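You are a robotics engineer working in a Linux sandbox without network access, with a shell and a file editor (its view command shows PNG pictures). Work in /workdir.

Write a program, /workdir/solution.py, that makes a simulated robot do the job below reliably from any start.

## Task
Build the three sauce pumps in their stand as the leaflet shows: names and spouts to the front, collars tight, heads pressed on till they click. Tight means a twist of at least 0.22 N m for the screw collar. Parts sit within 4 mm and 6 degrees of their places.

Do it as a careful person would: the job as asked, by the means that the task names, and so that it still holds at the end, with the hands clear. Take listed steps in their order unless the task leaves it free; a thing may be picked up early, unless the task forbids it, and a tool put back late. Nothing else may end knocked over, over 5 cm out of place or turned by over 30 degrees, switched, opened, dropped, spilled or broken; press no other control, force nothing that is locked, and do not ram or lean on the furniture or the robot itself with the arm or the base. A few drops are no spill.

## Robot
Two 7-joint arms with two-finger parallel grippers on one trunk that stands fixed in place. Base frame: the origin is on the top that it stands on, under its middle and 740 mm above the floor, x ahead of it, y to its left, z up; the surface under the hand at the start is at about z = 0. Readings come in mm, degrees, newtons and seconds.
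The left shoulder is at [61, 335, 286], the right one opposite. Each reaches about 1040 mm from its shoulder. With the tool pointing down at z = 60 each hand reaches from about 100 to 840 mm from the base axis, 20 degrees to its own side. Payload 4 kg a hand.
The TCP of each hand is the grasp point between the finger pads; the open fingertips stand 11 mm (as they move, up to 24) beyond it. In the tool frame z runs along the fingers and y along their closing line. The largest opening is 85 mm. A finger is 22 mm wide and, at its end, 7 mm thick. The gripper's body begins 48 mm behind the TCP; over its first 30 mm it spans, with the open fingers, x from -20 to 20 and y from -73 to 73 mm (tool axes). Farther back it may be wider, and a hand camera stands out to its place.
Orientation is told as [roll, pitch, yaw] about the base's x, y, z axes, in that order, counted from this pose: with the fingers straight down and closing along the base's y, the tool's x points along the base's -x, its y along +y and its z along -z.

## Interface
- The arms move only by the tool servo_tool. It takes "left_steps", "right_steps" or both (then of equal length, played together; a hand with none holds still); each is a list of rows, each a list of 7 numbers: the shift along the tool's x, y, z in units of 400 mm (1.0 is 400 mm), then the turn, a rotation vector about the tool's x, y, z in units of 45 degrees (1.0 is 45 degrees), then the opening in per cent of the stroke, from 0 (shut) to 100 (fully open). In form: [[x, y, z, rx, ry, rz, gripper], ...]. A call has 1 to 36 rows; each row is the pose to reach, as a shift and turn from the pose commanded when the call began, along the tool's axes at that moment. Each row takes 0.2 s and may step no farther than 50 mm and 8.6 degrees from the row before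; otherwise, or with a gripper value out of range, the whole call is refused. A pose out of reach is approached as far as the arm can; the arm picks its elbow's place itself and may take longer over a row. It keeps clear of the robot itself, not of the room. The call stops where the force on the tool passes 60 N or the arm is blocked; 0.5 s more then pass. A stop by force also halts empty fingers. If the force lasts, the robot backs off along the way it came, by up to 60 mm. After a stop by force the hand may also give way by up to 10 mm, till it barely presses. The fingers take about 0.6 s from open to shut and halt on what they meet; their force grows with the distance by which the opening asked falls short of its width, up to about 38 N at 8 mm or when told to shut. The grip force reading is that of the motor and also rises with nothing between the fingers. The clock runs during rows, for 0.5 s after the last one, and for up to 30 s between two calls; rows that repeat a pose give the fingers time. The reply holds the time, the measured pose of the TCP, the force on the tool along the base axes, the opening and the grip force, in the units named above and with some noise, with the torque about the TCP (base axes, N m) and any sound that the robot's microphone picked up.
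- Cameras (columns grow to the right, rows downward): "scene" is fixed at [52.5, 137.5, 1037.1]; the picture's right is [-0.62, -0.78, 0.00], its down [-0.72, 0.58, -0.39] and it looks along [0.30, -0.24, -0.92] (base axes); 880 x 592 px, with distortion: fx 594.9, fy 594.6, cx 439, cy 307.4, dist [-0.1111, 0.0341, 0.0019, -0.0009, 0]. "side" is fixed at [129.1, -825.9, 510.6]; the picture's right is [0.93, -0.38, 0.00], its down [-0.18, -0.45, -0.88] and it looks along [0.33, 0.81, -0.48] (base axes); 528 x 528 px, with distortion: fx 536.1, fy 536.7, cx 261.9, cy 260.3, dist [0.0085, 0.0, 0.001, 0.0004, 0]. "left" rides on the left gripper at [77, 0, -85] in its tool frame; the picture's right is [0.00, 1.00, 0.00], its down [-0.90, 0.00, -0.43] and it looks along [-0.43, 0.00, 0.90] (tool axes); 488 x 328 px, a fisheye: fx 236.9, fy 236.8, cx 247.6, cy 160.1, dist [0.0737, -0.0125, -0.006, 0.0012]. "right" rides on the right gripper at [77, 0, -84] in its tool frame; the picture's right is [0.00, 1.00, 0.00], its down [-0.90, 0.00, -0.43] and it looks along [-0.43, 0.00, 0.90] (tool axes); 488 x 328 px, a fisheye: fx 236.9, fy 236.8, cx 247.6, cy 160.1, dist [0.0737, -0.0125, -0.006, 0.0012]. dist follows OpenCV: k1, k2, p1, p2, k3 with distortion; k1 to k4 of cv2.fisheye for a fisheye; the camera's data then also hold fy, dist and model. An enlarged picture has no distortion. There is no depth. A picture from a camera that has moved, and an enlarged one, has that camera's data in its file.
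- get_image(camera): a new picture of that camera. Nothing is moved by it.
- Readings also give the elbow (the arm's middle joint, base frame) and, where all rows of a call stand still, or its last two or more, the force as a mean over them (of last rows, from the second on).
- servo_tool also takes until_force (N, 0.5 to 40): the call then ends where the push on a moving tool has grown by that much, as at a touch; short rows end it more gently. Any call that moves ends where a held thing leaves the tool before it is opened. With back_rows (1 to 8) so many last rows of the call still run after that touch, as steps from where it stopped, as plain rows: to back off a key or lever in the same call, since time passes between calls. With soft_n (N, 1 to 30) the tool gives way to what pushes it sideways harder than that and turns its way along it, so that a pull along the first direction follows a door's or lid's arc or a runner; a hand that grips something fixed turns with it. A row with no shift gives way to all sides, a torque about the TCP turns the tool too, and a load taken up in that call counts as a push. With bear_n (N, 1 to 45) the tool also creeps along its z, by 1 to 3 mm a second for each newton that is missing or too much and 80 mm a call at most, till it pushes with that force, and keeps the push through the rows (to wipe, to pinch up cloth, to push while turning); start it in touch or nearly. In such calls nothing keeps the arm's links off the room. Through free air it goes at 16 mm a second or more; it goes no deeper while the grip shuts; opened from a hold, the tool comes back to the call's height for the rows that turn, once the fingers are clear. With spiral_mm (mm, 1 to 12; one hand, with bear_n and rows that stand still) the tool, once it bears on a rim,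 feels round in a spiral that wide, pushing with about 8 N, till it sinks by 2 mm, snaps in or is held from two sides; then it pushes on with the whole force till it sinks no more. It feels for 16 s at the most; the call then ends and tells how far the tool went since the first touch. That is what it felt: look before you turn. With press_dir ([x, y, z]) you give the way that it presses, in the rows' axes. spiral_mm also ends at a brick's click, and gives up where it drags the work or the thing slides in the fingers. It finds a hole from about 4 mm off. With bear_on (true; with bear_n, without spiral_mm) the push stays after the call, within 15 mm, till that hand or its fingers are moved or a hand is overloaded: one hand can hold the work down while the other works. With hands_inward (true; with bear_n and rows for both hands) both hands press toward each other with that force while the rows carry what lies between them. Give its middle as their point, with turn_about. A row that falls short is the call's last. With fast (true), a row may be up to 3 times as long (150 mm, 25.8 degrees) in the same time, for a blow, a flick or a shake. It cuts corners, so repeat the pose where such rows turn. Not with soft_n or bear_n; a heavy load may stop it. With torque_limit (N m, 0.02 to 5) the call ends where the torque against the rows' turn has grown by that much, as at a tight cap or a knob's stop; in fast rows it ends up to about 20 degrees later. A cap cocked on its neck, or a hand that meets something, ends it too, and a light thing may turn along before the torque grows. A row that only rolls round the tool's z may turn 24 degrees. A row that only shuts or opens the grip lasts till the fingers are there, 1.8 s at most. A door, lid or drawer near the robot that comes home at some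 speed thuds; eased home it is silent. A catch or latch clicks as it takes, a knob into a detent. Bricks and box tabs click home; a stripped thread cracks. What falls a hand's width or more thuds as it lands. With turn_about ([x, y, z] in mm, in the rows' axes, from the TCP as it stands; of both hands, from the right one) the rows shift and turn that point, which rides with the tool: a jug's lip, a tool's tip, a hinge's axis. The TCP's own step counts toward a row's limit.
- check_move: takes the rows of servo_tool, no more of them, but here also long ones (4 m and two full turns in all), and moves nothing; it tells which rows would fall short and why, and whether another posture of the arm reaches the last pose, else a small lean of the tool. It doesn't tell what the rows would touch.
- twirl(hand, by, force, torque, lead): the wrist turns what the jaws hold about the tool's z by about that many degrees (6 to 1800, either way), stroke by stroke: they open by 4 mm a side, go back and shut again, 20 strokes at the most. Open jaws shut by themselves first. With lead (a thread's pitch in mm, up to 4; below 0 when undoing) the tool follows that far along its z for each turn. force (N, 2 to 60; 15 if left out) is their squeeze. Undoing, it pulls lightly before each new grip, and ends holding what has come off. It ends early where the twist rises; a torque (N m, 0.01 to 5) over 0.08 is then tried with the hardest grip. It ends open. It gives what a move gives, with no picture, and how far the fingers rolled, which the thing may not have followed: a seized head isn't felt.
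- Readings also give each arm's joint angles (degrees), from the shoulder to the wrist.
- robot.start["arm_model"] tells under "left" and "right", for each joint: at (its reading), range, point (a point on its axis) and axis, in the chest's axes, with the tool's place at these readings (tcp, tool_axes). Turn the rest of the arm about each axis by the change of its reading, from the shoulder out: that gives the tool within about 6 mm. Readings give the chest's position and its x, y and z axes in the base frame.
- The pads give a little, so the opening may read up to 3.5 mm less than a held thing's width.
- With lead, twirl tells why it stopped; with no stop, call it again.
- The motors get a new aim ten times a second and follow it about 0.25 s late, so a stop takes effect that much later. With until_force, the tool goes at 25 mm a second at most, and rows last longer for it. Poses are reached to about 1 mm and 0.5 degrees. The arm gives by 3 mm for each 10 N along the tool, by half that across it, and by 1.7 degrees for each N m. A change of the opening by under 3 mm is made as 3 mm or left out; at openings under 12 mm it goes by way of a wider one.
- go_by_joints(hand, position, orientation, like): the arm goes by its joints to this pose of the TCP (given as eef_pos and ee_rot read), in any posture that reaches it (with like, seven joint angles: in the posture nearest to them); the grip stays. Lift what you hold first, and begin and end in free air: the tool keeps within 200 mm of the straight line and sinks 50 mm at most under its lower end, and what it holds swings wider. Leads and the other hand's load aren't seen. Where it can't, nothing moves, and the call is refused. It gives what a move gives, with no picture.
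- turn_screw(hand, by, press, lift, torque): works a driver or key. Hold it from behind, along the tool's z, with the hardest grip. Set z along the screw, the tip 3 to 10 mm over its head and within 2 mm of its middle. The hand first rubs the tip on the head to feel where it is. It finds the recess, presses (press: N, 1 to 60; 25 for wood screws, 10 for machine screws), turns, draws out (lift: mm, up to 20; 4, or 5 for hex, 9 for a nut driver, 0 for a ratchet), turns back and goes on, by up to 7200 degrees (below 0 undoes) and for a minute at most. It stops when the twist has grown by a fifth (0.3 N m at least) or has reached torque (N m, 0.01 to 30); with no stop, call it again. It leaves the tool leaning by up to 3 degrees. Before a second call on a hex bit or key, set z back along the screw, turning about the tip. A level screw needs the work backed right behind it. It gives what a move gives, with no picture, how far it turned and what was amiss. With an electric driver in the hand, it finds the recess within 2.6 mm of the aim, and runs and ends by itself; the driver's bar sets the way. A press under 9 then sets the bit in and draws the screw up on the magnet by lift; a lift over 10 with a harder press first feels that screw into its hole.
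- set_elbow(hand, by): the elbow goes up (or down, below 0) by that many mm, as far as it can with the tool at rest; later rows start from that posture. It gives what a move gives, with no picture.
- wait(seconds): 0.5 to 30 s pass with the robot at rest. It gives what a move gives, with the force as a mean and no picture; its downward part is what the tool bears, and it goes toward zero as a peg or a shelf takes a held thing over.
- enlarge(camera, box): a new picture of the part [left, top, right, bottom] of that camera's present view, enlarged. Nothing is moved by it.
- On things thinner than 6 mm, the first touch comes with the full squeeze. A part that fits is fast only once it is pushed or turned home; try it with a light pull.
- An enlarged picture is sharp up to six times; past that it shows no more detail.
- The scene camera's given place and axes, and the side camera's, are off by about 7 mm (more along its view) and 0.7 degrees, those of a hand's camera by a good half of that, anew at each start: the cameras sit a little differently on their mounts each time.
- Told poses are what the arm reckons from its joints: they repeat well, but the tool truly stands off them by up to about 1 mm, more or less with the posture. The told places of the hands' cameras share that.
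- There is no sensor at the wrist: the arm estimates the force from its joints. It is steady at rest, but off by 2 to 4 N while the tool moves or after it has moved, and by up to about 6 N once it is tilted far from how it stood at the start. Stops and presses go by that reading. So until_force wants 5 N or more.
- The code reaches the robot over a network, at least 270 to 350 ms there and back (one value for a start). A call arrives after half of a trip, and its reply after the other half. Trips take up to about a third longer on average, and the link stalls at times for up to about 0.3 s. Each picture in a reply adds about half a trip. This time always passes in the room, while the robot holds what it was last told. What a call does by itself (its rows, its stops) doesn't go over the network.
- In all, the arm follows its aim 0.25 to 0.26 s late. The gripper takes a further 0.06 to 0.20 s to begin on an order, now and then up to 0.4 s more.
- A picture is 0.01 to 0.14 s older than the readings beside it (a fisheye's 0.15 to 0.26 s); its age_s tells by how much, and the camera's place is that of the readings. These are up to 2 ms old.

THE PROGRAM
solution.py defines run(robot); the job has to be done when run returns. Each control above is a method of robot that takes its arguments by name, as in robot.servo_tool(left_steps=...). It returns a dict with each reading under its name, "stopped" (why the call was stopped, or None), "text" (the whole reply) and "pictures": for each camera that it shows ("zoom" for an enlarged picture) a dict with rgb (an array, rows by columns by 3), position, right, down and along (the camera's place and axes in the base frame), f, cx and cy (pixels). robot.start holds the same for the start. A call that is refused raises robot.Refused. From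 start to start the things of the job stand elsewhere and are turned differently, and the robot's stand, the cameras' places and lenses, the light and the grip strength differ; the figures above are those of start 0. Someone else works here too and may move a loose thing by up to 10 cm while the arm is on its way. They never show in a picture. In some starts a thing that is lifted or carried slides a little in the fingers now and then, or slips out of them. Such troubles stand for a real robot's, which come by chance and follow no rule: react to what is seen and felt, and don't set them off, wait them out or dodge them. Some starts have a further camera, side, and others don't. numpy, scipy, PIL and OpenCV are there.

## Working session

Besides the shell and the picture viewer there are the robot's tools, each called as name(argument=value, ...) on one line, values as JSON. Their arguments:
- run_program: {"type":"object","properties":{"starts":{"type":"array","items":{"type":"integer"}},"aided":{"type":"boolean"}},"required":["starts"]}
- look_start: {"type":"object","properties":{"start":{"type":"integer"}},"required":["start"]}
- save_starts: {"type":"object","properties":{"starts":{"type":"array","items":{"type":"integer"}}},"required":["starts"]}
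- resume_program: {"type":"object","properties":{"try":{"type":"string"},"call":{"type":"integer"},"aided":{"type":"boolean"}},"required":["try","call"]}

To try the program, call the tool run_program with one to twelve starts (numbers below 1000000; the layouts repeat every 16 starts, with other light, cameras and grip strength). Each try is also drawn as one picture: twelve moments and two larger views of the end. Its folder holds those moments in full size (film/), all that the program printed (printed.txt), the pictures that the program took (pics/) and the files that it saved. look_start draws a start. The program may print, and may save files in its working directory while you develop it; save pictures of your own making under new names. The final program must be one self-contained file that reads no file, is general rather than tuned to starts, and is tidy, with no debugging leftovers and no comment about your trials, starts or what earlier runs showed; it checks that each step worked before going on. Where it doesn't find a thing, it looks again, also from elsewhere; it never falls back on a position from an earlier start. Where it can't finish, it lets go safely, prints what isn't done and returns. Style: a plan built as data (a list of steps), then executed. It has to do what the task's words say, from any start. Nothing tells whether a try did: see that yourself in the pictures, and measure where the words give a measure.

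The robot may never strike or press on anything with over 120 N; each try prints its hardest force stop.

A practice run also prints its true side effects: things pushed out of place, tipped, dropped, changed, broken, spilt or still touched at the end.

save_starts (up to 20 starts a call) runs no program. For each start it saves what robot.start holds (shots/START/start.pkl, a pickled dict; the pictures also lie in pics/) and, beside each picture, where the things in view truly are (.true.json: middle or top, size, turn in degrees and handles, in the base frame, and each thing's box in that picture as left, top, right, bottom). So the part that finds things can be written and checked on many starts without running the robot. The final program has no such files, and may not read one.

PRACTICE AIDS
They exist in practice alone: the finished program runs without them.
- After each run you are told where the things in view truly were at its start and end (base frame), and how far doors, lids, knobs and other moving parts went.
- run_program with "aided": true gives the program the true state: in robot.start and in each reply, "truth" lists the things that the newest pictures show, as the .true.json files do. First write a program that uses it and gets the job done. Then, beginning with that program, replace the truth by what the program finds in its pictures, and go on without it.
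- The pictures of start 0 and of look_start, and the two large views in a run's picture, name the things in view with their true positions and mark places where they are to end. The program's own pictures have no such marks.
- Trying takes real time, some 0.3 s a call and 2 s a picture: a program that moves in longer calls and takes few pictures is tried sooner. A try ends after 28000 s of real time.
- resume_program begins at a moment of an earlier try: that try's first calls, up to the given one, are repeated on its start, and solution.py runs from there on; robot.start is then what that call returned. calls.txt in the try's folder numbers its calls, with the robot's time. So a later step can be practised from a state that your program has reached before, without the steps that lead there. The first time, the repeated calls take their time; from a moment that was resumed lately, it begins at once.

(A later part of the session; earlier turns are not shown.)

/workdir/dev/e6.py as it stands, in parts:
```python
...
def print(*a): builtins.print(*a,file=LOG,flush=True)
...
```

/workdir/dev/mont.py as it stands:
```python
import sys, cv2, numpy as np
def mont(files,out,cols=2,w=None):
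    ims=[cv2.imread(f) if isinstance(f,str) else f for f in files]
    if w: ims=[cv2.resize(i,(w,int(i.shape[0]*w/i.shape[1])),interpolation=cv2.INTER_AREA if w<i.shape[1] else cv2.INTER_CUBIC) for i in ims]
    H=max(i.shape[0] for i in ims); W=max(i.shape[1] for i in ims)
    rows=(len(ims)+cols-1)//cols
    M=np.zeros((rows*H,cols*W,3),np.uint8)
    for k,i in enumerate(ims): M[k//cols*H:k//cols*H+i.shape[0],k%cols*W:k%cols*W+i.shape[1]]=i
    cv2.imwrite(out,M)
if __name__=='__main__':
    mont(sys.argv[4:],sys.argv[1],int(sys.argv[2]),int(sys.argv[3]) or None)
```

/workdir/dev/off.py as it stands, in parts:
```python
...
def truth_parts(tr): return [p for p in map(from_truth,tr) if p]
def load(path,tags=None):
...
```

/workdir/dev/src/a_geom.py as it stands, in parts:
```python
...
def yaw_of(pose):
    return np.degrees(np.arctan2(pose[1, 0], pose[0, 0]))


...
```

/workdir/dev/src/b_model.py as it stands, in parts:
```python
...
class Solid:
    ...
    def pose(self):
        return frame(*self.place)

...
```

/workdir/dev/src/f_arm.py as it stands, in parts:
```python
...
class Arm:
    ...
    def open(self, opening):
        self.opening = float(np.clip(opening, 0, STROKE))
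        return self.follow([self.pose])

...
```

```bash
cd /workdir && cat dev/src/c_see.py dev/src/c_seek.py
```

```text
# -------------------------------------------------------------------------------- seeing

FLAT, UPRIGHT, FREE = (0, 1, 5), (0, 1, 2, 5), (0, 1, 2, 3, 4, 5)


class View:
    """An undistorted picture, with the hand that took it. mount corrects the told camera pose."""

    def __init__(self, picture, mount, tool, width):
        self.told, self.mount = np.eye(4), mount
        self.told[:3] = np.array([picture[key] for key in ("right", "down", "along", "position")]).T
        self.f, self.centre = picture["f"], np.array([picture["cx"], picture["cy"]])
        self.hand = [moved(tool, solid.cloud(100)) for solid in gripper(round(width))[5:]]
        self.mask, self.masked_for = None, 0
        self.rgb = picture["rgb"]
        light = np.log(np.sqrt(cv2.GaussianBlur(np.float32(self.rgb) ** 2, (0, 0), 0.8)) + 30)
        self.tones = light @ np.float32([[0.33, 2, 0], [0.34, -2, -2], [0.33, 0, 2]])
        self.slopes = [cv2.Sobel(self.tones, -1, dx, 1 - dx, scale=1 / 8) for dx in (1, 0)]
        self.noise = float(np.median(norm(np.dstack(self.slopes), axis=2))) + 0.002

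    @property
    def pose(self):
        return self.told @ self.mount

    def project(self, points):
        local = moved(inv(self.pose), points)
        return local[..., :2] / np.maximum(local[..., 2:], 1) * self.f + self.centre

    def sample(self, image, pixels):
        pixels = np.float32(pixels).reshape(len(pixels), -1, 2)
        return cv2.remap(image, pixels, None, cv2.INTER_LINEAR, borderMode=cv2.BORDER_REPLICATE)

    def shows(self, points, parts=()):
        """Which points lie in the picture and behind neither the hand nor one of the parts."""
        pixels = self.project(points)
        seen = ((pixels > 3) & (pixels < np.array(self.rgb.shape[1::-1]) - 4)).all(1)
        eye = self.pose[:3, 3]
        if seen.any():
            seen[seen] = self.sample(self.clear(), pixels[seen])[:, 0] > 0
        for part in parts:
            local = inv(part.pose)
            for solid in part.solids:
                if seen.any() and not solid.hollow:
                    seen[seen] = ~solid.hides(moved(local, points[seen]), moved(local, eye))
        return seen

    def clear(self):
        """A mask of the picture without the hand."""
        if np.abs(self.mount - self.masked_for).max() > 0.5:
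            self.mask, self.masked_for = np.ones(self.rgb.shape[:2], np.uint8), self.mount.copy()
            for corners in self.hand:
                hull = cv2.convexHull(np.int32(self.project(corners)))
                cv2.fillConvexPoly(self.mask, hull, 0)
                cv2.polylines(self.mask, [hull], True, 0, int(self.f / 50) + 1)
        return self.mask

    def edges(self, part, parts, step):
        """The part's visible edge points, their picture normals, and pixels per mm of shift."""
        eye = moved(inv(part.pose), self.pose[:3, 3])
        found = [solid.edges(eye, step) for solid in part.solids if solid.drawn]
        points = moved(part.pose, np.vstack([points for points, _ in found]))
        tangents = np.vstack([tangents for _, tangents in found]) @ part.pose[:3, :3].T
        seen = self.shows(points, {part, *parts})
        points, tangents = points[seen], tangents[seen]
        pixels = self.project(points)
        normals = unit(self.project(points + 0.1 * tangents) - pixels)[:, ::-1] * [1, -1]
        gains = ((self.project(points[:, None] + 0.1 * np.eye(3)) - pixels[:, None])
                 * normals[:, None]).sum(2) * 10
        return points, pixels, normals, gains

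    def match(self, pixels, normals, reach):
        """For each edge point, the offset to the best picture edge within reach, and its merit."""
        steps = np.linspace(-1, 1, 25)
        line = pixels[:, None] + (steps[:, None] * (normals * reach[:, None])[:, None])
        slope_x, slope_y = (self.sample(image, line) for image in self.slopes)
        nx, ny = normals[:, 0, None, None], normals[:, 1, None, None]
        across, along = norm(slope_x * nx + slope_y * ny, axis=2), norm(slope_y * nx - slope_x * ny, axis=2)
        merit = across ** 2 / (across ** 2 + 6 * along ** 2 + (2 * self.noise) ** 2)
        linear = across * np.exp(2.4 * self.sample(self.tones, line)[..., 0])
        before, here, after = linear[:, :-2], linear[:, 1:-1], linear[:, 2:]
        peaks = (here > before) & (here >= after)
        best = np.argmax(peaks * (merit * across ** 0.3 * np.exp(-1.5 * steps ** 2))[:, 1:-1], axis=1)
        pick = np.arange(len(best)), best
        fraction = 0.5 * (before - after)[pick] / np.minimum((before - 2 * here + after)[pick], -1e-9)
        return ((steps[best + 1] + np.clip(fraction, -0.5, 0.5) / 12) * reach,
                (peaks * merit[:, 1:-1])[pick])


def fit(parts, views, others=(), reaches=(4, 2.5, 1.5, 1, 1), freedom=FLAT, axes=None, mount=None):
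    """Moves parts (and a camera's mount, if given) till their edges lie on the pictures' edges.

    The parts move in the given degrees of freedom of `axes`, or else of a level frame at
    their middle. Each part's score is the share of its visible edges that the pictures show.
    """
    count = 6 * len(parts) + 6
    free = [6 * i + j for i in range(len(parts)) for j in freedom]
    free += [] if mount is None else list(range(count - 6, count))
    for reach in reaches:
        normal, pull = np.eye(count) * 0.3, np.zeros(count)
        pivots = [frame(*part.cloud(100).mean(0)) if axes is None else axes for part in parts]
        for i, (part, pivot) in enumerate(zip(parts, pivots)):
            met = total = 0.0
            for view in views:
                points, pixels, normals, gains = view.edges(part, [*parts, *others], step_for(part))
                if len(points) < 8:
                    continue
                scale = norm(gains, axis=1)
                span = np.maximum(reach * scale, 2.5)
                offsets, merit = view.match(pixels, normals, span)
                rows = np.zeros((len(points), count))
                rows[:, 6 * i:6 * i + 6] = leverage(pivot, points, gains)
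                if view.mount is mount:
                    rows[:, -6:] = -leverage(view.pose, points, gains)
                weights = merit / (1 + (offsets / (0.35 * span)) ** 2) / (1 + (0.3 * scale) ** 2)
                normal += (rows.T * weights) @ rows
                pull += (rows.T * weights) @ offsets
                met += (scale * merit * np.exp(-(offsets / (1.2 + 0.5 * scale)) ** 2)).sum()
                total += scale.sum()
            part.score = met / (total + 10)
        change = np.zeros(count)
        change[free] = np.linalg.solve(normal[np.ix_(free, free)], pull[free])
        for i, (part, pivot) in enumerate(zip(parts, pivots)):
            part.pose = pivot @ twist(change[6 * i:6 * i + 6]) @ inv(pivot) @ part.pose
        if mount is not None:
            mount[:] = mount @ twist(change[-6:])


def leverage(pivot, points, gains):
    """Pixels that edge points move for each mm and degree of motion in a pivot's axes."""
    turns = np.radians(np.cross(points - pivot[:3, 3], gains))
    return np.hstack([gains @ pivot[:3, :3], turns @ pivot[:3, :3]])


def step_for(part):
    return float(np.clip(round(max(solid.half_y for solid in part.solids) / 14), 1, 6))


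class Sweep:
    """Edge directions in level planes over a square of the table, merged from several views."""

    def __init__(self, views, centre, half, cell):
        self.views, self.cell, self.planes = views, cell, {}
        self.corner, self.size = np.asarray(centre[:2]) - half, cv2.getOptimalDFTSize(int(2 * half / cell))

    def plane(self, z):
        """The spectrum of the edge directions at one height, as complex numbers of double angle."""
        if z not in self.planes:
            total, weights = np.zeros((self.size,) * 2, np.complex64), np.zeros((self.size,) * 2, np.float32)
            grid = np.array([[self.cell, 0, self.corner[0]], [0, self.cell, self.corner[1]], [0, 0, z], [0, 0, 1]])
            for view in self.views:
                warp = np.c_[np.diag([view.f, view.f, 0])[:, :2], [*view.centre, 1]] @ inv(view.pose)[:3] @ grid
                level = lambda image, size: cv2.warpPerspective(
                    image, warp, size, flags=cv2.INTER_LINEAR | cv2.WARP_INVERSE_MAP)
                depth = np.float32(warp[2, 2] + warp[2, 0] * np.arange(self.size)
                                   + warp[2, 1] * np.arange(self.size)[:, None])
                valid = cv2.erode(level(view.clear(), depth.shape), None, iterations=2) * (depth > 40) * (depth < 900)
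                x, y, width, height = cv2.boundingRect(valid)
                if min(width, height) < 5:
                    continue
                cut = np.s_[y:y + height, x:x + width]
                pixels = view.f * self.cell / np.maximum(depth[cut], 40)
                blur = float(np.median(pixels)) / 2
                tones = cv2.GaussianBlur(view.tones, (0, 0), blur) if blur > 0.8 else view.tones
                tones = level(tones, (x + width, y + height))[cut]
                slope = cv2.Sobel(tones, -1, 1, 0, scale=1 / 8) + 1j * cv2.Sobel(tones, -1, 0, 1, scale=1 / 8)
                energy = (np.abs(slope) ** 2).sum(2)
                weight = valid[cut] * np.minimum(pixels, 1.5) ** 2
                total[cut] += weight * (slope ** 2).sum(2) / (
                    (energy + cv2.dilate(energy, None)) / 2 + 9 * view.noise ** 2 * np.minimum(pixels, 2) ** 2)
                weights[cut] += weight
            self.planes[z] = fft.fft2(total / (weights + 0.1))
        return self.planes[z]

    def search(self, kind, rest, count):
        """The likeliest poses of a part that lies as `rest` does, anywhere and at any yaw."""
        eye, model = moved(inv(rest), np.array([1, 2, 3000.0])), Part(kind, rest)
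        found = [solid.edges(eye, self.cell) for solid in model.solids if solid.drawn]
        points, tangents = (np.vstack(column) for column in zip(*found))
        seen = ~np.any([solid.hides(points, eye) for solid in model.solids if not solid.hollow], axis=0)
        points, tangents = moved(rest, points[seen]), tangents[seen] @ rest[:3, :3].T
        spots, lines = points @ [1, 1j, 0] / self.cell, -(tangents @ [1, 1j, 0]) ** 2
        levels = np.rint(points[:, 2] / 3).astype(int) * 3
        period = SYMMETRY[kind] if abs(rest[2, 2]) > 0.99 else 360
        yaws = np.linspace(0, period, int(np.radians(period) * np.abs(spots).max() / 2.5) + 1, endpoint=False)
        best, best_yaw = np.full((self.size,) * 2, -1.0), np.zeros((self.size,) * 2)
        for yaw in yaws:
            turn, spectrum = np.exp(1j * np.radians(yaw)), 0
            for z in np.unique(levels):
                stencil, at = np.zeros((self.size,) * 2, np.complex64), spots[levels == z] * turn
                np.add.at(stencil, tuple(np.rint([at.imag, at.real]).astype(int) % self.size), lines[levels == z] * turn ** 2)
                spectrum = spectrum + self.plane(z) * fft.fft2(stencil).conj()
            score = fft.ifft2(spectrum).real / len(points)
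            best_yaw[score > best], best = yaw, np.maximum(best, score)
        rows, columns = np.nonzero(best == cv2.dilate(best, None, iterations=int(10 / self.cell)))
        order = np.argsort(-best[rows, columns])[:count]
        return [Part(kind, frame(*(self.corner + self.cell * np.array([column, row])), yaw=best_yaw[row, column])
                     @ rest, best[row, column]) for row, column in zip(rows[order], columns[order])]


def tint(part, views, parts=()):
    """A part's median brightness, redness and blueness, less those of the table round it."""
    surface = part.cloud(3 * step_for(part))
    middle = surface.mean(0) * [1, 1, 0]
    spokes = surface * [1, 1, 0] - middle
    ground = middle + spokes + 25 * unit(spokes)
    tints, weights = [], []
    for view in views:
        own, around_it = (points[view.shows(points, {part, *parts})] for points in (surface, ground))
        if min(len(own), len(around_it)) > 5:
            tones = [np.median(view.sample(view.tones, view.project(points))[:, 0], axis=0)
                     for points in (own, around_it)]
            tints.append(tones[0] - tones[1])
            weights.append(len(own) * view.f / norm(view.pose[:3, 3] - middle))
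    return np.average(tints, axis=0, weights=weights) if tints else np.zeros(3)
```

```bash
cd /workdir && cat dev/src/d_kin.py dev/src/e_room.py dev/src/f_arm.py dev/off.py dev/e6.py
```

```text
# ---------------------------------------------------------------------------- kinematics

SHOULDER = {"left": np.array([60.0, 330.0, 285.8]), "right": np.array([60.0, -330.0, 285.8])}
JOINT_SIGNS = {"left": np.array([-1, 1, 1, 1, 1, 1, 1]), "right": np.array([1, 1, -1, 1, -1, 1, -1])}
UPPER_ARM, FOREARM, HAND = 420.8, 314.4, 309.5
JOINT_RANGE = np.array([[-150, 150], [-40, 110], [-90, 90], [14, 142], [-120, 120], [12, 113],
                        [-166, 166]])


def posture(side, poses):
    """Joint angles that reach tool poses with the elbow straight above the arm's line."""
    poses = np.reshape(poses, (-1, 4, 4))
    wrist = poses[:, :3, 3] - HAND * poses[:, :3, 2] - SHOULDER[side]
    reach = norm(wrist, axis=1)
    swing = np.arctan2(wrist[:, 1], wrist[:, 0])
    bend = np.arccos(np.clip((reach ** 2 - UPPER_ARM ** 2 - FOREARM ** 2)
                             / (2 * UPPER_ARM * FOREARM), -1, 1))
    lift = np.arccos(wrist[:, 2] / reach) - np.arctan2(FOREARM * np.sin(bend),
                                                       UPPER_ARM + FOREARM * np.cos(bend))
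    forearm = Rotation.from_euler("ZY", np.c_[swing, lift + bend]).as_matrix()
    hand = forearm.transpose(0, 2, 1) @ poses[:, :3, :3]
    return np.degrees(np.c_[swing, lift, 0 * lift, bend, np.arctan2(hand[:, 1, 2], hand[:, 0, 2]),
                            np.arccos(np.clip(hand[:, 2, 2], -1, 1)),
                            np.arctan2(-hand[:, 2, 1], hand[:, 2, 0])])


def ease(side, poses):
    """For each tool pose, how many degrees the tightest joint has to spare."""
    joints = posture(side, poses)
    return np.minimum(joints - JOINT_RANGE[:, 0], JOINT_RANGE[:, 1] - joints).min(axis=1)


def around(side, bearing, radius, height, turn=90):
    """A tool pose that points down, in polar coordinates about a shoulder."""
    return frame(*SHOULDER[side][:2], yaw=bearing) @ frame(radius, 0, height, turn) @ DOWN


def polar(side, pose):
    """A tool pose as bearing, radius, height, lean (two numbers) and unwrapped wrist roll."""
    x, y = pose[:2, 3] - SHOULDER[side][:2]
    bearing = np.degrees(np.arctan2(y, x))
    local = frame(yaw=-bearing) @ pose
    lean = unit(np.cross([0, 0, -1], local[:3, 2])) * (180 - lean_of(local))
    roll = -yaw_of(twist([0, 0, 0, *-lean]) @ local @ DOWN) + 180
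    wrist = posture(side, pose)[0, 6]
    return np.array([bearing, np.hypot(x, y), pose[2, 3], *lean[:2], wrist + wrap(roll - wrist)])


def from_polar(side, values):
    bearing, radius, height, lean_x, lean_y, roll = values
    return (frame(*SHOULDER[side][:2], yaw=bearing) @ twist([radius, 0, height, lean_x, lean_y, 0])
            @ frame(yaw=180 - roll) @ DOWN)


def between(start, goal, step=40.0, turn=7.5):
    """Poses along the straight line to a goal, without the start."""
    motion = motion_of(inv(start) @ goal)
    count = int(max(1, np.ceil(norm(motion[:3]) / step), np.ceil(norm(motion[3:]) / turn)))
    return [start @ twist(motion * (i + 1) / count) for i in range(count)]


# --------------------------------------------------------------------------- free space

class Room:
    """A map of how high things stand. Ground beyond the kit may hold things of unknown shape."""

    CELL, CORNER, SIZE = 2.0, np.array([-300.0, -1200.0]), (700, 1150)
    MARGINS = (2, 4, 8, 14)
    STRANGE_HEIGHT, LEAFLET_HEIGHT, LEAFLET_DEPTH, WALL_DEPTH = 180.0, 275.0, 150.0, 200.0
    ROBOT = (rod(52, 0, 400, place=(60, 330)), rod(52, 0, 400, place=(60, -330)), Solid(80, 65, 0, 400, 40))

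    def __init__(self, parts, without=()):
        ground = np.stack(np.indices(self.SIZE), -1) * self.CELL + self.CORNER
        height = np.zeros(self.SIZE, np.float32)
        for points in [cloud_of(self.ROBOT, 1.9), *(p.cloud(1.9) for p in parts if p not in without)]:
            np.maximum.at(height, self.cells(points), points[:, 2])
        leaflet = next((part.pose for part in parts if part.kind == "leaflet"), None)
        if leaflet is None:
            height = np.maximum(height, self.LEAFLET_HEIGHT)
            self.depth = self.beyond = np.zeros(self.SIZE, np.float32)
        else:
            self.depth = (leaflet[:2, 3] - ground) @ leaflet[:2, 0]
            height[self.depth > self.WALL_DEPTH] = 2000
            outside = np.ones(self.SIZE, np.uint8)
            kit = np.vstack([part.cloud(100) for part in parts])
            cv2.fillConvexPoly(outside, cv2.convexHull(np.int32(np.c_[self.cells(kit)][:, ::-1])), 0)
            self.beyond = cv2.distanceTransform(outside, cv2.DIST_L2, 3) * self.CELL
        self.strange = np.where(self.depth > 0, self.LEAFLET_HEIGHT, self.STRANGE_HEIGHT)
        self.heights = [cv2.dilate(height, cv2.getStructuringElement(cv2.MORPH_ELLIPSE, (m + 1, m + 1)))
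                        for m in self.MARGINS]

    def cells(self, points):
        index = np.clip(np.rint((points[..., :2] - self.CORNER) / self.CELL), 0, np.subtract(self.SIZE, 1))
        return index[..., 0].astype(int), index[..., 1].astype(int)

    def gap(self, points):
        """The widest of the margins that all points keep from known things; 0 if they touch."""
        cells = self.cells(points)
        return max([m for m, height in zip(self.MARGINS, self.heights)
                    if (points[..., 2] > height[cells] + 1.5).all()], default=0)

    def risk(self, points):
        """How far the points reach out over unknown ground, or toward the wall."""
        cells = self.cells(points)
        return max((self.beyond[cells] * (points[..., 2] < self.strange[cells])).max(),
                   2 * (self.depth[cells].max() - self.LEAFLET_DEPTH))

    def lift(self, points):
        """How far the points have to be raised to pass well over everything."""
        cells = self.cells(points)
        floor = np.maximum(self.heights[-1][cells], (self.beyond[cells] > 60) * self.strange[cells])
        return (floor + 14 - points[..., 2]).max(axis=-1)


def route(side, start, goal, room, body):
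    """Tool poses from start to goal: up, over as low as is clear, and down. None if there is no way."""
    ends = polar(side, start), polar(side, goal)
    span = np.abs(ends[1] - ends[0])
    count = 2 * int(max(np.hypot(span[1], np.radians(span[0]) * max(ends[0][1], ends[1][1])) / 42,
                        np.hypot(abs((ends[1] - ends[0])[[0, 5]] @ [1, -1]), norm(span[3:5])) / 8) + 1)
    share = np.linspace(0, 1, count + 1)[:, None]
    arc = ends[0] + share * (ends[1] - ends[0])
    chord, tucked = arc.copy(), arc.copy()
    x, y = (start[:2, 3] + share * (goal - start)[:2, 3] - SHOULDER[side][:2]).T
    chord[:, 0], chord[:, 1] = np.degrees(np.arctan2(y, x)), np.hypot(x, y)
    tucked[:, 1] += (360 - arc[:, 1]) * np.minimum(1, 3 * np.minimum(share, 1 - share)[:, 0])
    options = []
    for detour, values in enumerate((chord, arc, tucked)):
        poses = np.array([from_polar(side, row) for row in values])
        need = poses[:, 2, 3] + room.lift(np.array([moved(pose, body) for pose in poses]))
        need = np.r_[start[2, 3], (need - 30 * np.maximum(np.abs(share - share.T) * count - 1, 0)).max(1), goal[2, 3]]
        poses[:, 2, 3] = np.minimum(np.maximum.accumulate(need), np.maximum.accumulate(need[::-1])[::-1])[1:-1]
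        spare = ease(side, poses).min()
        if spare > min(0, ease(side, [start, goal]).min()) - 3:
            options.append((poses[:, 2, 3].max() + 20 * detour - 3 * min(spare, 10), detour, poses))
    if not options:
        return None
    corners = [start, *min(options)[2][::2], goal]
    return [pose for a, b in zip(corners, corners[1:]) if norm(motion_of(inv(a) @ b)) > 0.5
            for pose in between(a, b, 48, 8.4)]


# ---------------------------------------------------------------------------------- arms

STROKE = 85.0


class Setback(Exception):
    """An attempt has failed; the step may be tried again."""


class Arm:
    """One arm with its gripper and its camera."""

    def __init__(self, robot, side):
        self.robot, self.side, self.readings = robot, side, robot.start
        self.opening = STROKE
        self.lens = robot.start["pictures"][side]
        camera = np.eye(4)
        camera[:3] = np.array([self.lens[key] for key in ("right", "down", "along", "position")]).T
        self.camera, self.mount = inv(self.pose) @ camera, np.eye(4)
        self.load, self.grasp = None, None

    def reading(self, name):
        return np.array(self.readings[f"{self.side}_{name}"], float)

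    @property
    def pose(self):
        return frame(*self.reading("eef_pos"), *self.reading("ee_rot")[::-1]) @ DOWN

    @property
    def body(self):
        """Points on the hand and on what it holds, in the tool frame."""
        points = cloud_of(gripper(round(float(self.reading("width")))), 12)
        if self.load is None:
            return points
        return np.vstack([points, moved(inv(self.grasp), cloud_of(self.load.solids, 12))])

    def call(self, control, **arguments):
        """Uses a control of the robot; returns why it stopped early, if it did."""
        try:
            self.readings = getattr(self.robot, control)(**arguments)
        except self.robot.Refused as refusal:
            raise Setback(f"{control} was refused: {refusal}") from None
        if self.load is not None:
            self.load.pose = self.pose @ inv(self.grasp)
        return self.readings["stopped"]

    def follow(self, poses, **options):
        base, stopped = self.pose, None
        while poses and not stopped:
            motions = list(itertools.takewhile(lambda motion: norm(motion[3:]) < 160,
                                               (motion_of(inv(base) @ pose) for pose in poses[:36])))
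            rows = [[*(motion[:3] / 400).tolist(), *(motion[3:] / 45).tolist(),
                     float(100 * self.opening / STROKE)] for motion in motions]
            stopped = self.call("servo_tool", **{f"{self.side}_steps": rows}, **options)
            base, poses = poses[len(rows) - 1], poses[len(rows):]
        return stopped

    def line(self, goal, step=30.0, **options):
        return self.follow(between(self.pose, goal, step), **options)

    def travel(self, goal, room):
        poses = route(self.side, self.pose, goal, room, self.body)
        if poses is None:
            raise Setback(f"the {self.side} arm finds no clear way")
        stopped = self.follow(poses)
        if stopped:
            raise Setback(f"the {self.side} arm stopped on its way: {stopped}")
        if abs(self.reading("joint angles")[2]) > 35 and abs(posture(self.side, goal)[0, 6]) < 140:
            self.call("set_elbow", hand=self.side, by=300)

    def open(self, opening):
        self.opening = float(np.clip(opening, 0, STROKE))
        return self.follow([self.pose])

    def picture(self, box):
        picture = self.robot.enlarge(camera=self.side, box=[int(v) for v in box])["pictures"]["zoom"]
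        return View(picture, self.mount, self.pose, float(self.reading("width")))

    def look(self, points, margin=12):
        """An enlarged picture round some points of the room."""
        local = moved(inv(self.pose @ self.camera @ self.mount), points)
        angle = np.arctan2(norm(local[:, :2], axis=1), local[:, 2])[:, None]
        bent = angle * np.polyval([*self.lens["dist"][::-1], 1], angle ** 2)
        size = np.array(self.lens["rgb"].shape[1::-1])
        pixels = np.clip(unit(local[:, :2]) * bent * self.lens["f"] + [self.lens["cx"], self.lens["cy"]], 0, size)
        side = np.clip(np.ptp(pixels, axis=0).max() + 2 * margin, 100, size.min())
        corner = np.clip((pixels.min(0) + pixels.max(0) - side) / 2, 0, size - side)
        return self.picture([*corner, *(corner + side)])
import sys,pickle,time,glob,os
sys.path.insert(0,'/workdir/dev')
from mont import mont
for _f in sorted(glob.glob('/workdir/dev/src/*.py')):
    exec(compile(open(_f).read(),_f,'exec'))
np.set_printoptions(precision=2,suppress=True,linewidth=170)
def draw(view,parts,others=(),up=2,match=None):
    im=cv2.resize(view.rgb[:,:,::-1],None,fx=up,fy=up,interpolation=cv2.INTER_CUBIC)
    m=cv2.resize(view.clear(),None,fx=up,fy=up,interpolation=cv2.INTER_NEAREST)
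    im[cv2.Canny(m*255,50,100)>0]=(255,0,0)
    for p in parts:
        pts,px,n,g=view.edges(p,[*parts,*others],step_for(p))
        for u in px: cv2.circle(im,tuple(np.int32(((u+0.5)*up-0.5)*16)),12,(0,255,0),-1,cv2.LINE_AA,4)
    return im
KN={'pump stand':'stand','pump barrel':'barrel','pump plunger':'plunger','screw collar':'collar','pump head':'head','drip pan':'pan'}
def from_truth(t):
    k=KN.get(t['name'],'crock' if 'crock' in t['name'] else None)
    if k is None: return None
    T=frame(t['centre'][0],t['centre'][1],t['foot_top_z'][0],t['yaw']-90)
    if k=='head': T=T@frame(-24)
    p=Part(k,T); p.name=t['name']; p.tilt=t['tilt']; return p
def truth_parts(tr): return [p for p in map(from_truth,tr) if p]
def load(path,tags=None):
    d=pickle.load(open(path,'rb'))
    mounts={'left':np.eye(4),'right':np.eye(4)}
    vs=[]
    for v in d['views']:
        if v['side'] not in mounts or 'dist' in v['pic'] and v['pic']['dist'] is not None: continue
        if tags and v['tag'] not in tags: continue
        w=View(v['pic'],mounts[v['side']],v['tool'],v['width']); w.side=v['side']; w.tag=v['tag']; w.truth=v.get('truth'); vs.append(w)
    return vs,mounts,truth_parts(d['truth'])
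def pp(p): return '%s xyz %s yaw %.1f lean %.1f score %.2f'%(p.kind,p.pose[:3,3],yaw_of(p.pose),lean_of(p.pose),p.score)
def pinhole(p,f=200,size=(900,640)):
    K=np.array([[p['f'],0,p['cx']],[0,p['fy'],p['cy']],[0,0,1]]); K2=np.array([[f,0,size[0]/2],[0,f,size[1]/2],[0,0,1.]])
    if p['model']=='fisheye': m=cv2.fisheye.initUndistortRectifyMap(K,np.array(p['dist']),np.eye(3),K2,size,cv2.CV_32FC1)
    else: m=cv2.initUndistortRectifyMap(K,np.array(p['dist']),np.eye(3),K2,size,cv2.CV_32FC1)
    q={k:v for k,v in p.items() if k not in('dist','model')}
    q.update(rgb=cv2.remap(p['rgb'],m[0],m[1],cv2.INTER_CUBIC),f=f,cx=size[0]/2,cy=size[1]/2); return q

import pickle, time, builtins
LOG=open('log.txt','w')
def print(*a): builtins.print(*a,file=LOG,flush=True)
np.set_printoptions(precision=1,suppress=True,linewidth=170)
_call=Arm.call
def call(s,control,**k):
    t=time.time(); r=_call(s,control,**k); rows=k.get(s.side+'_steps')
    print(s.side,control,len(rows) if rows else k,'t',s.readings['t'],'real %.1f'%(time.time()-t),s.reading('eef_pos'),s.reading('ee_rot'),'q',s.reading('joint angles'),r)
    if control!='servo_tool': print('    ',[l for l in s.readings['text'].split('\n') if not l.startswith(('left_','right_','t:','chest'))])
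    return r
Arm.call=call
out=[]; TAG=['']
def picture(s,box):
    r=s.robot.enlarge(camera=s.side,box=[int(v) for v in box]); p=r['pictures']['zoom']
    out.append(dict(tag=TAG[0],side=s.side,pic=p,tool=s.pose,width=float(s.reading('width')),truth=r.get('truth')))
Arm.picture=picture
KN={'pump stand':'stand','pump barrel':'barrel','pump plunger':'plunger','screw collar':'collar','pump head':'head','drip pan':'pan'}
def from_truth(t):
    k=KN.get(t['name'],'crock' if 'crock' in t['name'] else None)
    T=frame(t['centre'][0],t['centre'][1],t['foot_top_z'][0],t['yaw']-90)
    if k=='head': T=T@frame(-24)
    return Part(k,T)
def run(robot):
    L,R=Arm(robot,'left'),Arm(robot,'right')
    parts=[from_truth(t) for t in robot.start['truth']]
    st=[p for p in parts if p.kind=='stand'][0]
    blind=Room([])
    def survey(a,bs):
        for b in bs:
            a.travel(around(a.side,b,420,320),blind); TAG[0]='survey'
            a.picture([30,0,260,230]); a.picture([228,0,458,230])
    def calib(a):
        TAG[0]='calib'
        x,y=st.pose[:2,3]-SHOULDER[a.side][:2]; b=np.degrees(np.arctan2(y,x))
        leaf=Part('leaflet',frame(st.pose[0,3]+75,st.pose[1,3],0,180))
        room=Room(parts+[leaf])
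        for turn,z,back in ((55,150,100),(100,200,130),(150,150,-10),(-150,220,30),(-100,150,110),(-55,220,40)):
            T=frame(st.pose[0,3]-30,st.pose[1,3],z,b+turn)@frame(-back)@DOWN
            if ease(a.side,T)[0]<0 or room.gap(moved(T,a.body))<14: print('skip',turn); continue
            a.travel(T,room); a.look(st.cloud(100),30)
    for a in (L,R):
        if a.pose[2,3]<320: a.line(raised(a.pose,320-a.pose[2,3]))
    R.travel(around('right',-75,420,320),blind)
    survey(L,(-50,-20,10)); calib(L)
    L.travel(around('left',65,330,320),blind)
    out.append(dict(tag='scene',side='scene',pic=robot.get_image(camera='scene')['pictures']['scene']))
    survey(R,(-75,-45,-15,15,45,75)); calib(R)
    pickle.dump(dict(views=out,truth=robot.start['truth']),open('data.pkl','wb'))
```

View /workdir/start0/pics/000_scene.png

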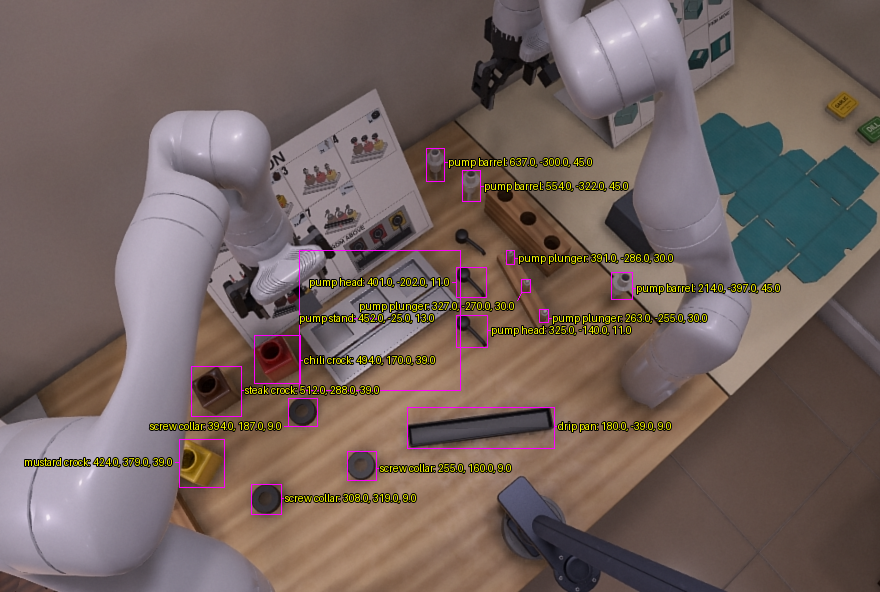

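```bash
cd /workdir && cat dev/t4.py dev/t5.py dev/t6.py dev/mont.py dev/show.py; ls v | head -100; ls shots shots/0 shots/0/pics
```

```text
exec(open('/workdir/dev/off.py').read())
for run in sys.argv[1:]:
    vs,mounts,tp=load(glob.glob(f'runs/01[12]_start{run}/data.pkl')[0])
    sv=[v for v in vs if v.tag=='survey']
    t=time.time()
    c=Sweep(sv,(400,-200),700,4).search('stand',np.eye(4),3)
    print(run,'truth',pp(tp[0]),time.time()-t)
    for p in c:
        s=p.score; fit([p],sv,reaches=(8,5,3,2)); print('   %.2f'%s,pp(p),tint(p,sv))
    st=max(c,key=lambda p:p.score)
    for side in mounts:
        v=[x for x in vs if x.side==side]
        if sum(x.tag=='calib' for x in v)>=3: fit([st],v,reaches=(12,8,6,4,3,2,1.5,1),mount=mounts[side]); print(side,motion_of(mounts[side]),pp(st))
    sw=Sweep(sv,(st.pose[:2,3]+[-30,0]),540,1.5); sw2=Sweep(sv,(st.pose[:2,3]+[-30,0]),540,3)
    for kind,n in (('crock',6),('barrel',6),('collar',6),('head',6),('plunger',6),('pan',3),('full rack',3),('barrel rack',3)):
        t=time.time()
        c=(sw2 if n==3 else sw).search(kind,frame(z=5 if kind=='plunger' else 0),n); t=time.time()-t
        print(kind,'%.1fs'%t)
        for p in c:
            s=p.score; fit([p],sv,reaches=(4,2,2))
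            d=min([norm(q.pose[:2,3]-p.pose[:2,3]) for q in tp if q.kind==kind.replace('full rack','plunger')],default=-1)
            print('   %.2f'%s,pp(p),tint(p,sv),'err %.1f'%d if d<10 else '')
exec(open('/workdir/dev/off.py').read())
import dataclasses, collections
class One:
    def __init__(s,p,i): s.pose=p.pose; s.solids=tuple(dataclasses.replace(x,drawn=(j==i)) for j,x in enumerate(p.solids))
acc=collections.defaultdict(list)
keep=[]
for f in [glob.glob(f'runs/01[12]_start{i}/data.pkl')[0] for i in (21,16,19,22,25)]:
    vs,mounts,tp=load(f)
    st=tp[0]
    sv=[v for v in vs if v.tag=='survey']
    for side in mounts:
        v=[x for x in vs if x.side==side]
        if sum(x.tag=='calib' for x in v)>=3:
            ps=[Part(p.kind,p.pose.copy()) for p in tp if p.tilt==0 and p.kind!='plunger']
            fit(ps,v,reaches=(10,7,5,3,2,1.5,1,1),mount=mounts[side])
            sw=Sweep(v,(st.pose[:2,3]+[-30,0]),540,3)
            if side=='right':
                for k in ('full rack','barrel rack'):
                    r=sw.search(k,np.eye(4),1); fit(r,v,reaches=(4,2,2)); ps+=r
            0 and print(f,side,motion_of(mounts[side]),'d',np.mean([p.pose[:2,3]-q.pose[:2,3] for p,q in zip(ps,[p for p in tp if p.tilt==0 and p.kind!='plunger'])],0))
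            for p in ps:
                for i,s in enumerate(p.solids):
                    for w in v:
                        if w.tag!='calib' and 'rack' not in p.kind: continue
                        pts,px,n,g=w.edges(One(p,i),ps[:0]+[q for q in ps if q is not p],2)
                        if len(pts)<5: continue
                        sc=norm(g,axis=1); off,mer=w.match(px,n,np.maximum((4 if 'rack' in p.kind else 2)*sc,2.5))
                        T=p.pose@s.pose(); loc=moved(inv(T),pts); gl=g@T[:3,:3]
                        core=np.array([s.half_x-s.corner,s.half_y-s.corner]); o=loc[:,:2]-np.clip(loc[:,:2],-core+0.5*(core>1),core-0.5*(core>1)); o=unit(o)
                        top=np.abs(loc[:,2]-s.z1)<s.fillet+0.5; bot=np.abs(loc[:,2]-s.z0)<s.fillet+0.5
                        rows=np.c_[gl[:,0]*np.maximum(o[:,0],0),gl[:,0]*np.minimum(o[:,0],0),gl[:,1]*o[:,1],gl[:,2]*top,gl[:,2]*bot]
                        acc[p.kind,i].append((rows,off,mer,sc))
for k in sorted(acc):
    A,b,m,sc=(np.concatenate(x) for x in zip(*acc[k])); w=m.copy()
    for it in range(8):
        x=np.linalg.solve((A.T*w)@A+np.eye(5)*3,(A.T*w)@b); w=m/(1+((b-A@x)/0.7)**2)**2
    print(k,len(b),'d(+x,-x,y,z1,z0)',x,'merit %.2f'%m.mean(),'mad %.2f'%np.median(np.abs(b-A@x)/sc))
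exec(open('/workdir/dev/off.py').read())
vs,mounts,tp=load('runs/012_start23/data.pkl')
ps=[p for p in tp if p.kind!='plunger']
fit(ps,vs,reaches=(10,7,5,3,2,1.5,1,1),mount=mounts['right'])
sw=Sweep(vs,(tp[0].pose[:2,3]+[-30,0]),540,3)
for k in ('full rack','barrel rack'):
    r=sw.search(k,np.eye(4),1); fit(r,vs,reaches=(4,2,2)); ps+=r
mont([draw(v,ps) for v in (vs[1],vs[2],vs[3],vs[12])],'v/a.png',2)
import sys, cv2, numpy as np
def mont(files,out,cols=2,w=None):
    ims=[cv2.imread(f) if isinstance(f,str) else f for f in files]
    if w: ims=[cv2.resize(i,(w,int(i.shape[0]*w/i.shape[1])),interpolation=cv2.INTER_AREA if w<i.shape[1] else cv2.INTER_CUBIC) for i in ims]
    H=max(i.shape[0] for i in ims); W=max(i.shape[1] for i in ims)
    rows=(len(ims)+cols-1)//cols
    M=np.zeros((rows*H,cols*W,3),np.uint8)
    for k,i in enumerate(ims): M[k//cols*H:k//cols*H+i.shape[0],k%cols*W:k%cols*W+i.shape[1]]=i
    cv2.imwrite(out,M)
if __name__=='__main__':
    mont(sys.argv[4:],sys.argv[1],int(sys.argv[2]),int(sys.argv[3]) or None)
import sys,pickle,cv2
sys.path.insert(0,'dev')
from mont import mont
d=pickle.load(open(sys.argv[1],'rb'))
tag=sys.argv[2]
ims=[v['pic']['rgb'][:,:,::-1].copy() for v in d['views'] if v['tag']==tag]
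mont(ims,'v/a.png',int(sys.argv[3]) if len(sys.argv)>3 else 3)
a.png
b.png
o1.txt
o2.txt
sc0.png
sc1.png
sc2.png
sc3.png
shots:
0
1
10
11
12
13
14
15
16
17
18
19
2
20
21
22
23
24
25
26
27
28
29
3
30
31
33
36
4
49
5
52
6
7
8
9

shots/0:
pics
start.pkl

shots/0/pics:
000_left.json
000_left.png
000_left.true.json
000_right.json
000_right.png
000_right.true.json
000_scene.json
000_scene.png
000_scene.true.json
000_side.json
000_side.png
000_side.true.json
```

View /workdir/v/sc0.png

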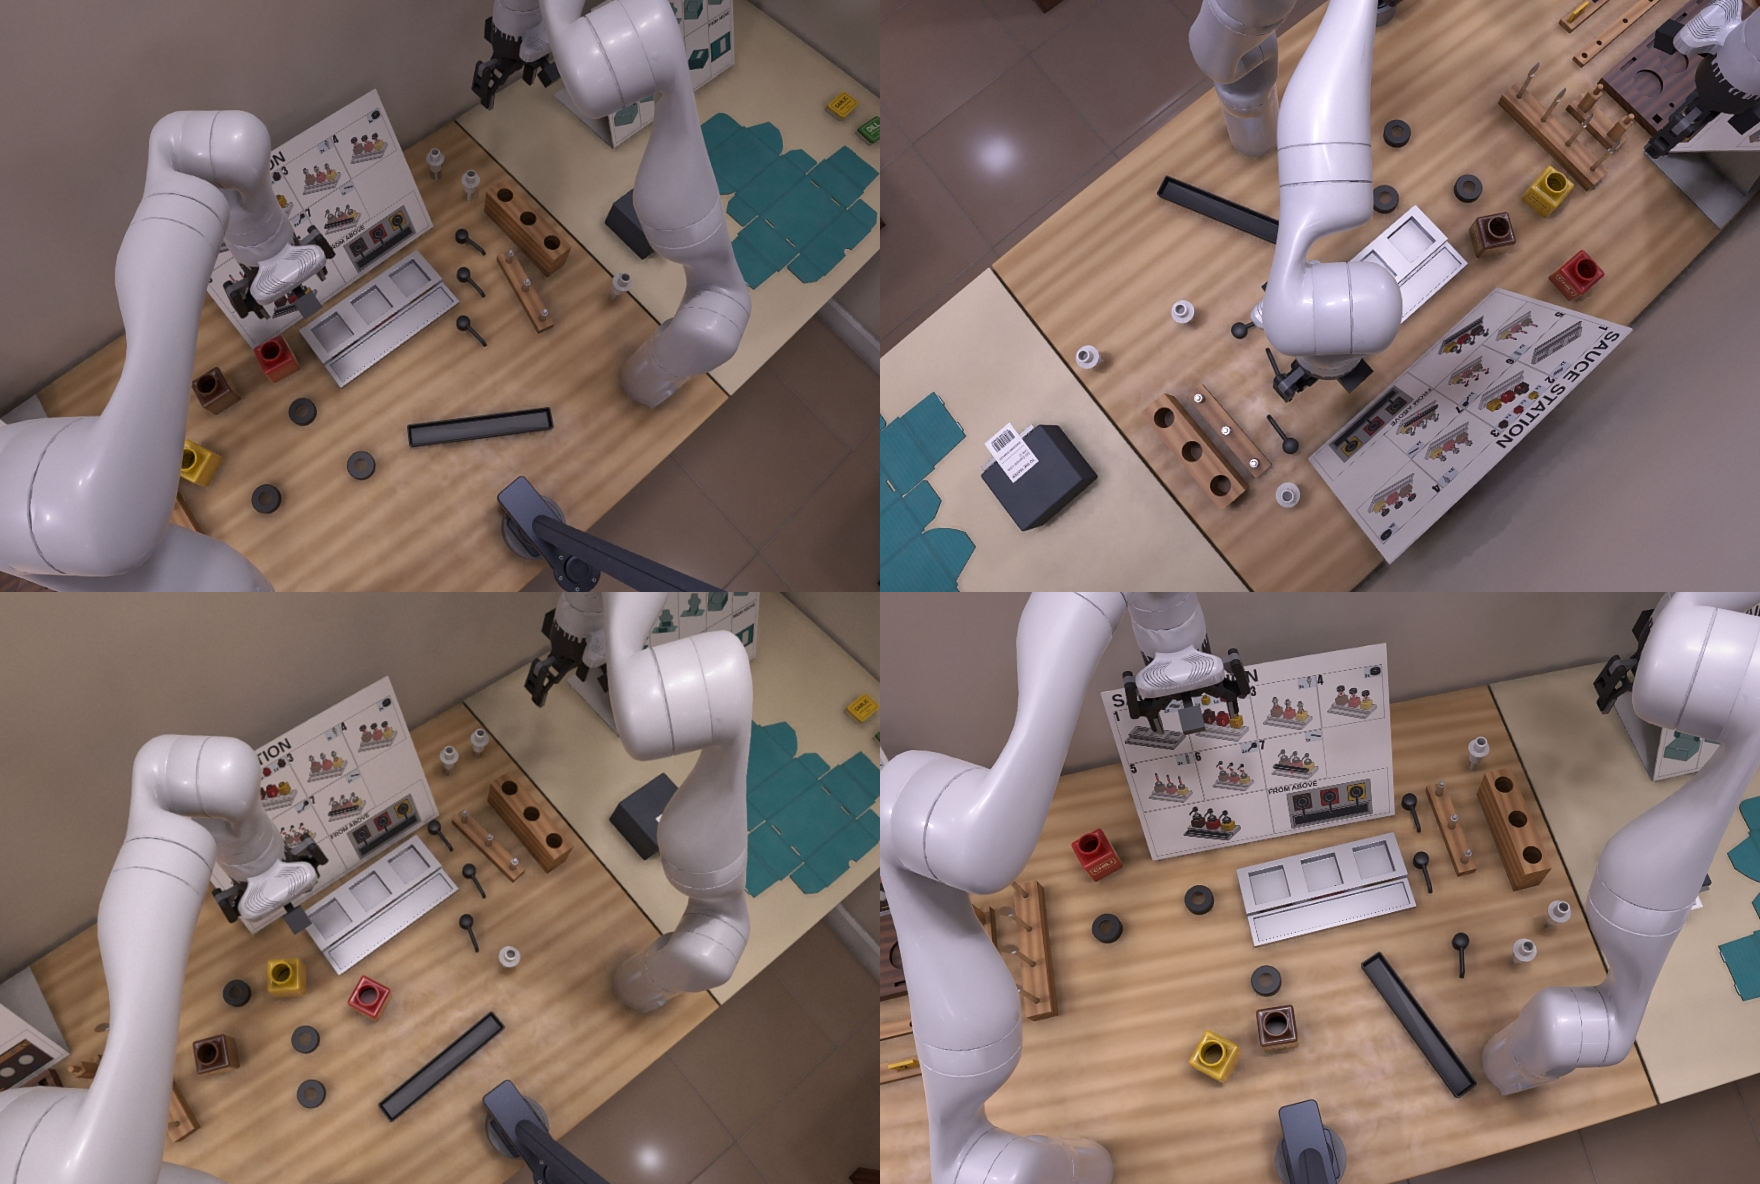

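```bash
cd /workdir && cat > dev/t7.py <<'EOF'
exec(open('/workdir/dev/off.py').read())
for s in range(16):
    d=pickle.load(open(f'shots/{s}/start.pkl','rb'))
    import json
    tr=json.load(open(f'shots/{s}/pics/000_scene.true.json'))
    if isinstance(tr,dict): tr=tr.get('things',tr)
    ps=truth_parts(tr)
    print(s,' '.join('%s(%d,%d%s%s)'%(p.name.split()[0][:2] if p.kind=='crock' else p.kind[:2].upper(),*p.pose[:2,3],',%d'%yaw_of(p.pose) if p.kind in('stand','crock','head','pan') else '',' z%d t%d'%(p.pose[2,3],p.tilt) if p.tilt or (p.pose[2,3]>1 and p.kind!='plunger') else '') for p in ps))
EOF
python3 dev/t7.py
```

```text
0 ST(452,-25,-180) st(512,288,-3) BA(637,-300) PL(263,-255) ch(494,170,-8) BA(214,-397) PL(327,-270) mu(424,379,117) BA(554,-322) PL(391,-286) PA(180,-39,149) CO(394,187) HE(348,-138,-176) CO(255,160) HE(424,-201,-178) CO(308,319)
1 ST(414,-355,0) st(472,-163,-119) BA(201,-782) PL(359,-695) ch(615,-105,-92) BA(560,-684) PL(425,-695) mu(480,-37,-83) BA(244,-626) PL(491,-694) PA(145,-463,114) CO(384,-125) HE(313,-578,74) CO(304,-247) HE(421,-581,162) CO(228,-148)
2 ST(454,-32,-178) st(382,345,-20) BA(229,-153) PL(367,-275) ch(313,79,-153) BA(607,-299) PL(433,-267) mu(427,177,59) BA(604,-370) PL(498,-258) PA(151,41,4) CO(461,267) HE(334,-142,164) CO(323,209) HE(411,-205,173) CO(240,249)
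3 ST(399,-124,-180) st(192,3,175) BA(252,-459) PL(390,-360) ch(545,230,-162) BA(563,-435) PL(456,-358) mu(173,101,139) BA(207,-384) PL(522,-357) PA(151,-205,-70) CO(434,81) HE(260,-310,164) CO(274,4) HE(411,-291,179) CO(422,236)
4 ST(380,-45,173) st(437,248,23) BA(148,-401) PL(285,-328) ch(122,-71,96) BA(438,-429 z-1 t11) PL(350,-323) mu(552,278,80) BA(233,-387) PL(416,-318) PA(222,-53,170) CO(411,163) HE(209,-216,-171) CO(115,47) HE(318,-259,176) CO(297,202)
5 ST(448,25,-177) st(235,305,80) BA(642,-322) PL(336,-158) ch(492,307,-23) BA(308,26) PL(402,-159) mu(665,267,130) BA(528,-286) PL(468,-160) PA(150,-4,-2) CO(400,338) HE(236,-212,-137) CO(260,176) HE(337,-76,-152) CO(429,227)
6 ST(448,30,178) st(491,289,-119) BA(287,-300) PL(390,-270) ch(151,79,-2) BA(669,-284) PL(456,-273) mu(194,314,32) BA(169,-363) PL(522,-275) PA(268,26,-159) CO(378,300) HE(267,-173,170) CO(404,214) HE(403,-154,171) CO(293,234)
7 ST(376,-459,-179) st(466,-113,-20) BA(137,-446) PL(289,-733) ch(333,-274,-169) BA(198,-773) PL(355,-735) mu(427,-250,-144) BA(519,-807) PL(421,-737) PA(231,-481,-177) CO(332,-139) HE(243,-667,163) CO(226,-243) HE(350,-631,-163) CO(141,-228)
8 ST(415,-525,-180) st(542,-153,6) BA(265,-864) PL(396,-793) ch(157,-394,-170) BA(209,-708) PL(462,-792) mu(469,-321,-143) BA(330,-905) PL(528,-791) PA(208,-546,136) CO(338,-292) HE(323,-734,-91) CO(304,-369) HE(385,-700,-28) CO(337,-189)
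9 ST(456,-471,-180) st(567,-68,155) BA(127,-656) PL(322,-701) ch(450,-243,-176) BA(600,-758) PL(388,-704) mu(563,-179,114) BA(519,-749) PL(454,-706) PA(216,-473,-58) CO(384,-106) HE(258,-661,155) CO(334,-277) HE(396,-641,176) CO(191,-242)
10 ST(395,-400,176) st(484,-87,-144) BA(245,-490) PL(340,-689) ch(387,-200,-159) BA(346,-805) PL(405,-684) mu(355,-30,104) BA(606,-728) PL(471,-679) PA(172,-403,3) CO(387,-119) HE(234,-563,-63) CO(255,-233) HE(350,-585,-163) CO(156,-136)
11 ST(418,-26,-178) st(242,370,59) BA(278,-286) PL(345,-291) ch(376,191,156) BA(620,-363) PL(411,-288) mu(478,168,-7) BA(601,-277) PL(477,-285) PA(172,-50,-152) CO(432,293) HE(296,-199,-175) CO(188,126) HE(422,-213,174) CO(258,266)
12 ST(404,-123,179) st(471,214,153) BA(204,-170) PL(385,-391) ch(178,-36,-101) BA(543,-511) PL(451,-384) mu(590,202,-67) BA(214,-427) PL(517,-377) PA(288,-106,178) CO(413,102) HE(257,-294,156) CO(236,80) HE(403,-294,178) CO(320,127)
13 ST(432,-211,178) st(227,171,172) BA(241,-504) PL(353,-455) ch(180,45,143) BA(555,-499) PL(418,-469) mu(550,92,-84) BA(640,-524) PL(482,-483) PA(187,-185,-157) CO(447,1) HE(249,-356,169) CO(351,-15) HE(426,-400,166) CO(403,116)
14 ST(394,-519,176) st(604,-147,-80) BA(237,-868) PL(385,-776) ch(234,-172,165) BA(302,-817) PL(451,-773) mu(473,-263,-146) BA(213,-733) PL(517,-769) PA(190,-526,151) CO(387,-225) HE(330,-711,167) CO(297,-320) HE(432,-694,-178) CO(222,-309)
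15 ST(435,35,173) st(507,300,-52) BA(284,-265) PL(375,-266) ch(218,97,-18) BA(595,-302) PL(440,-275) mu(206,317,118) BA(438,-404) PL(506,-284) PA(202,-90,96) CO(410,231) HE(251,-155,-177) CO(246,193) HE(410,-205,161) CO(331,273)
```

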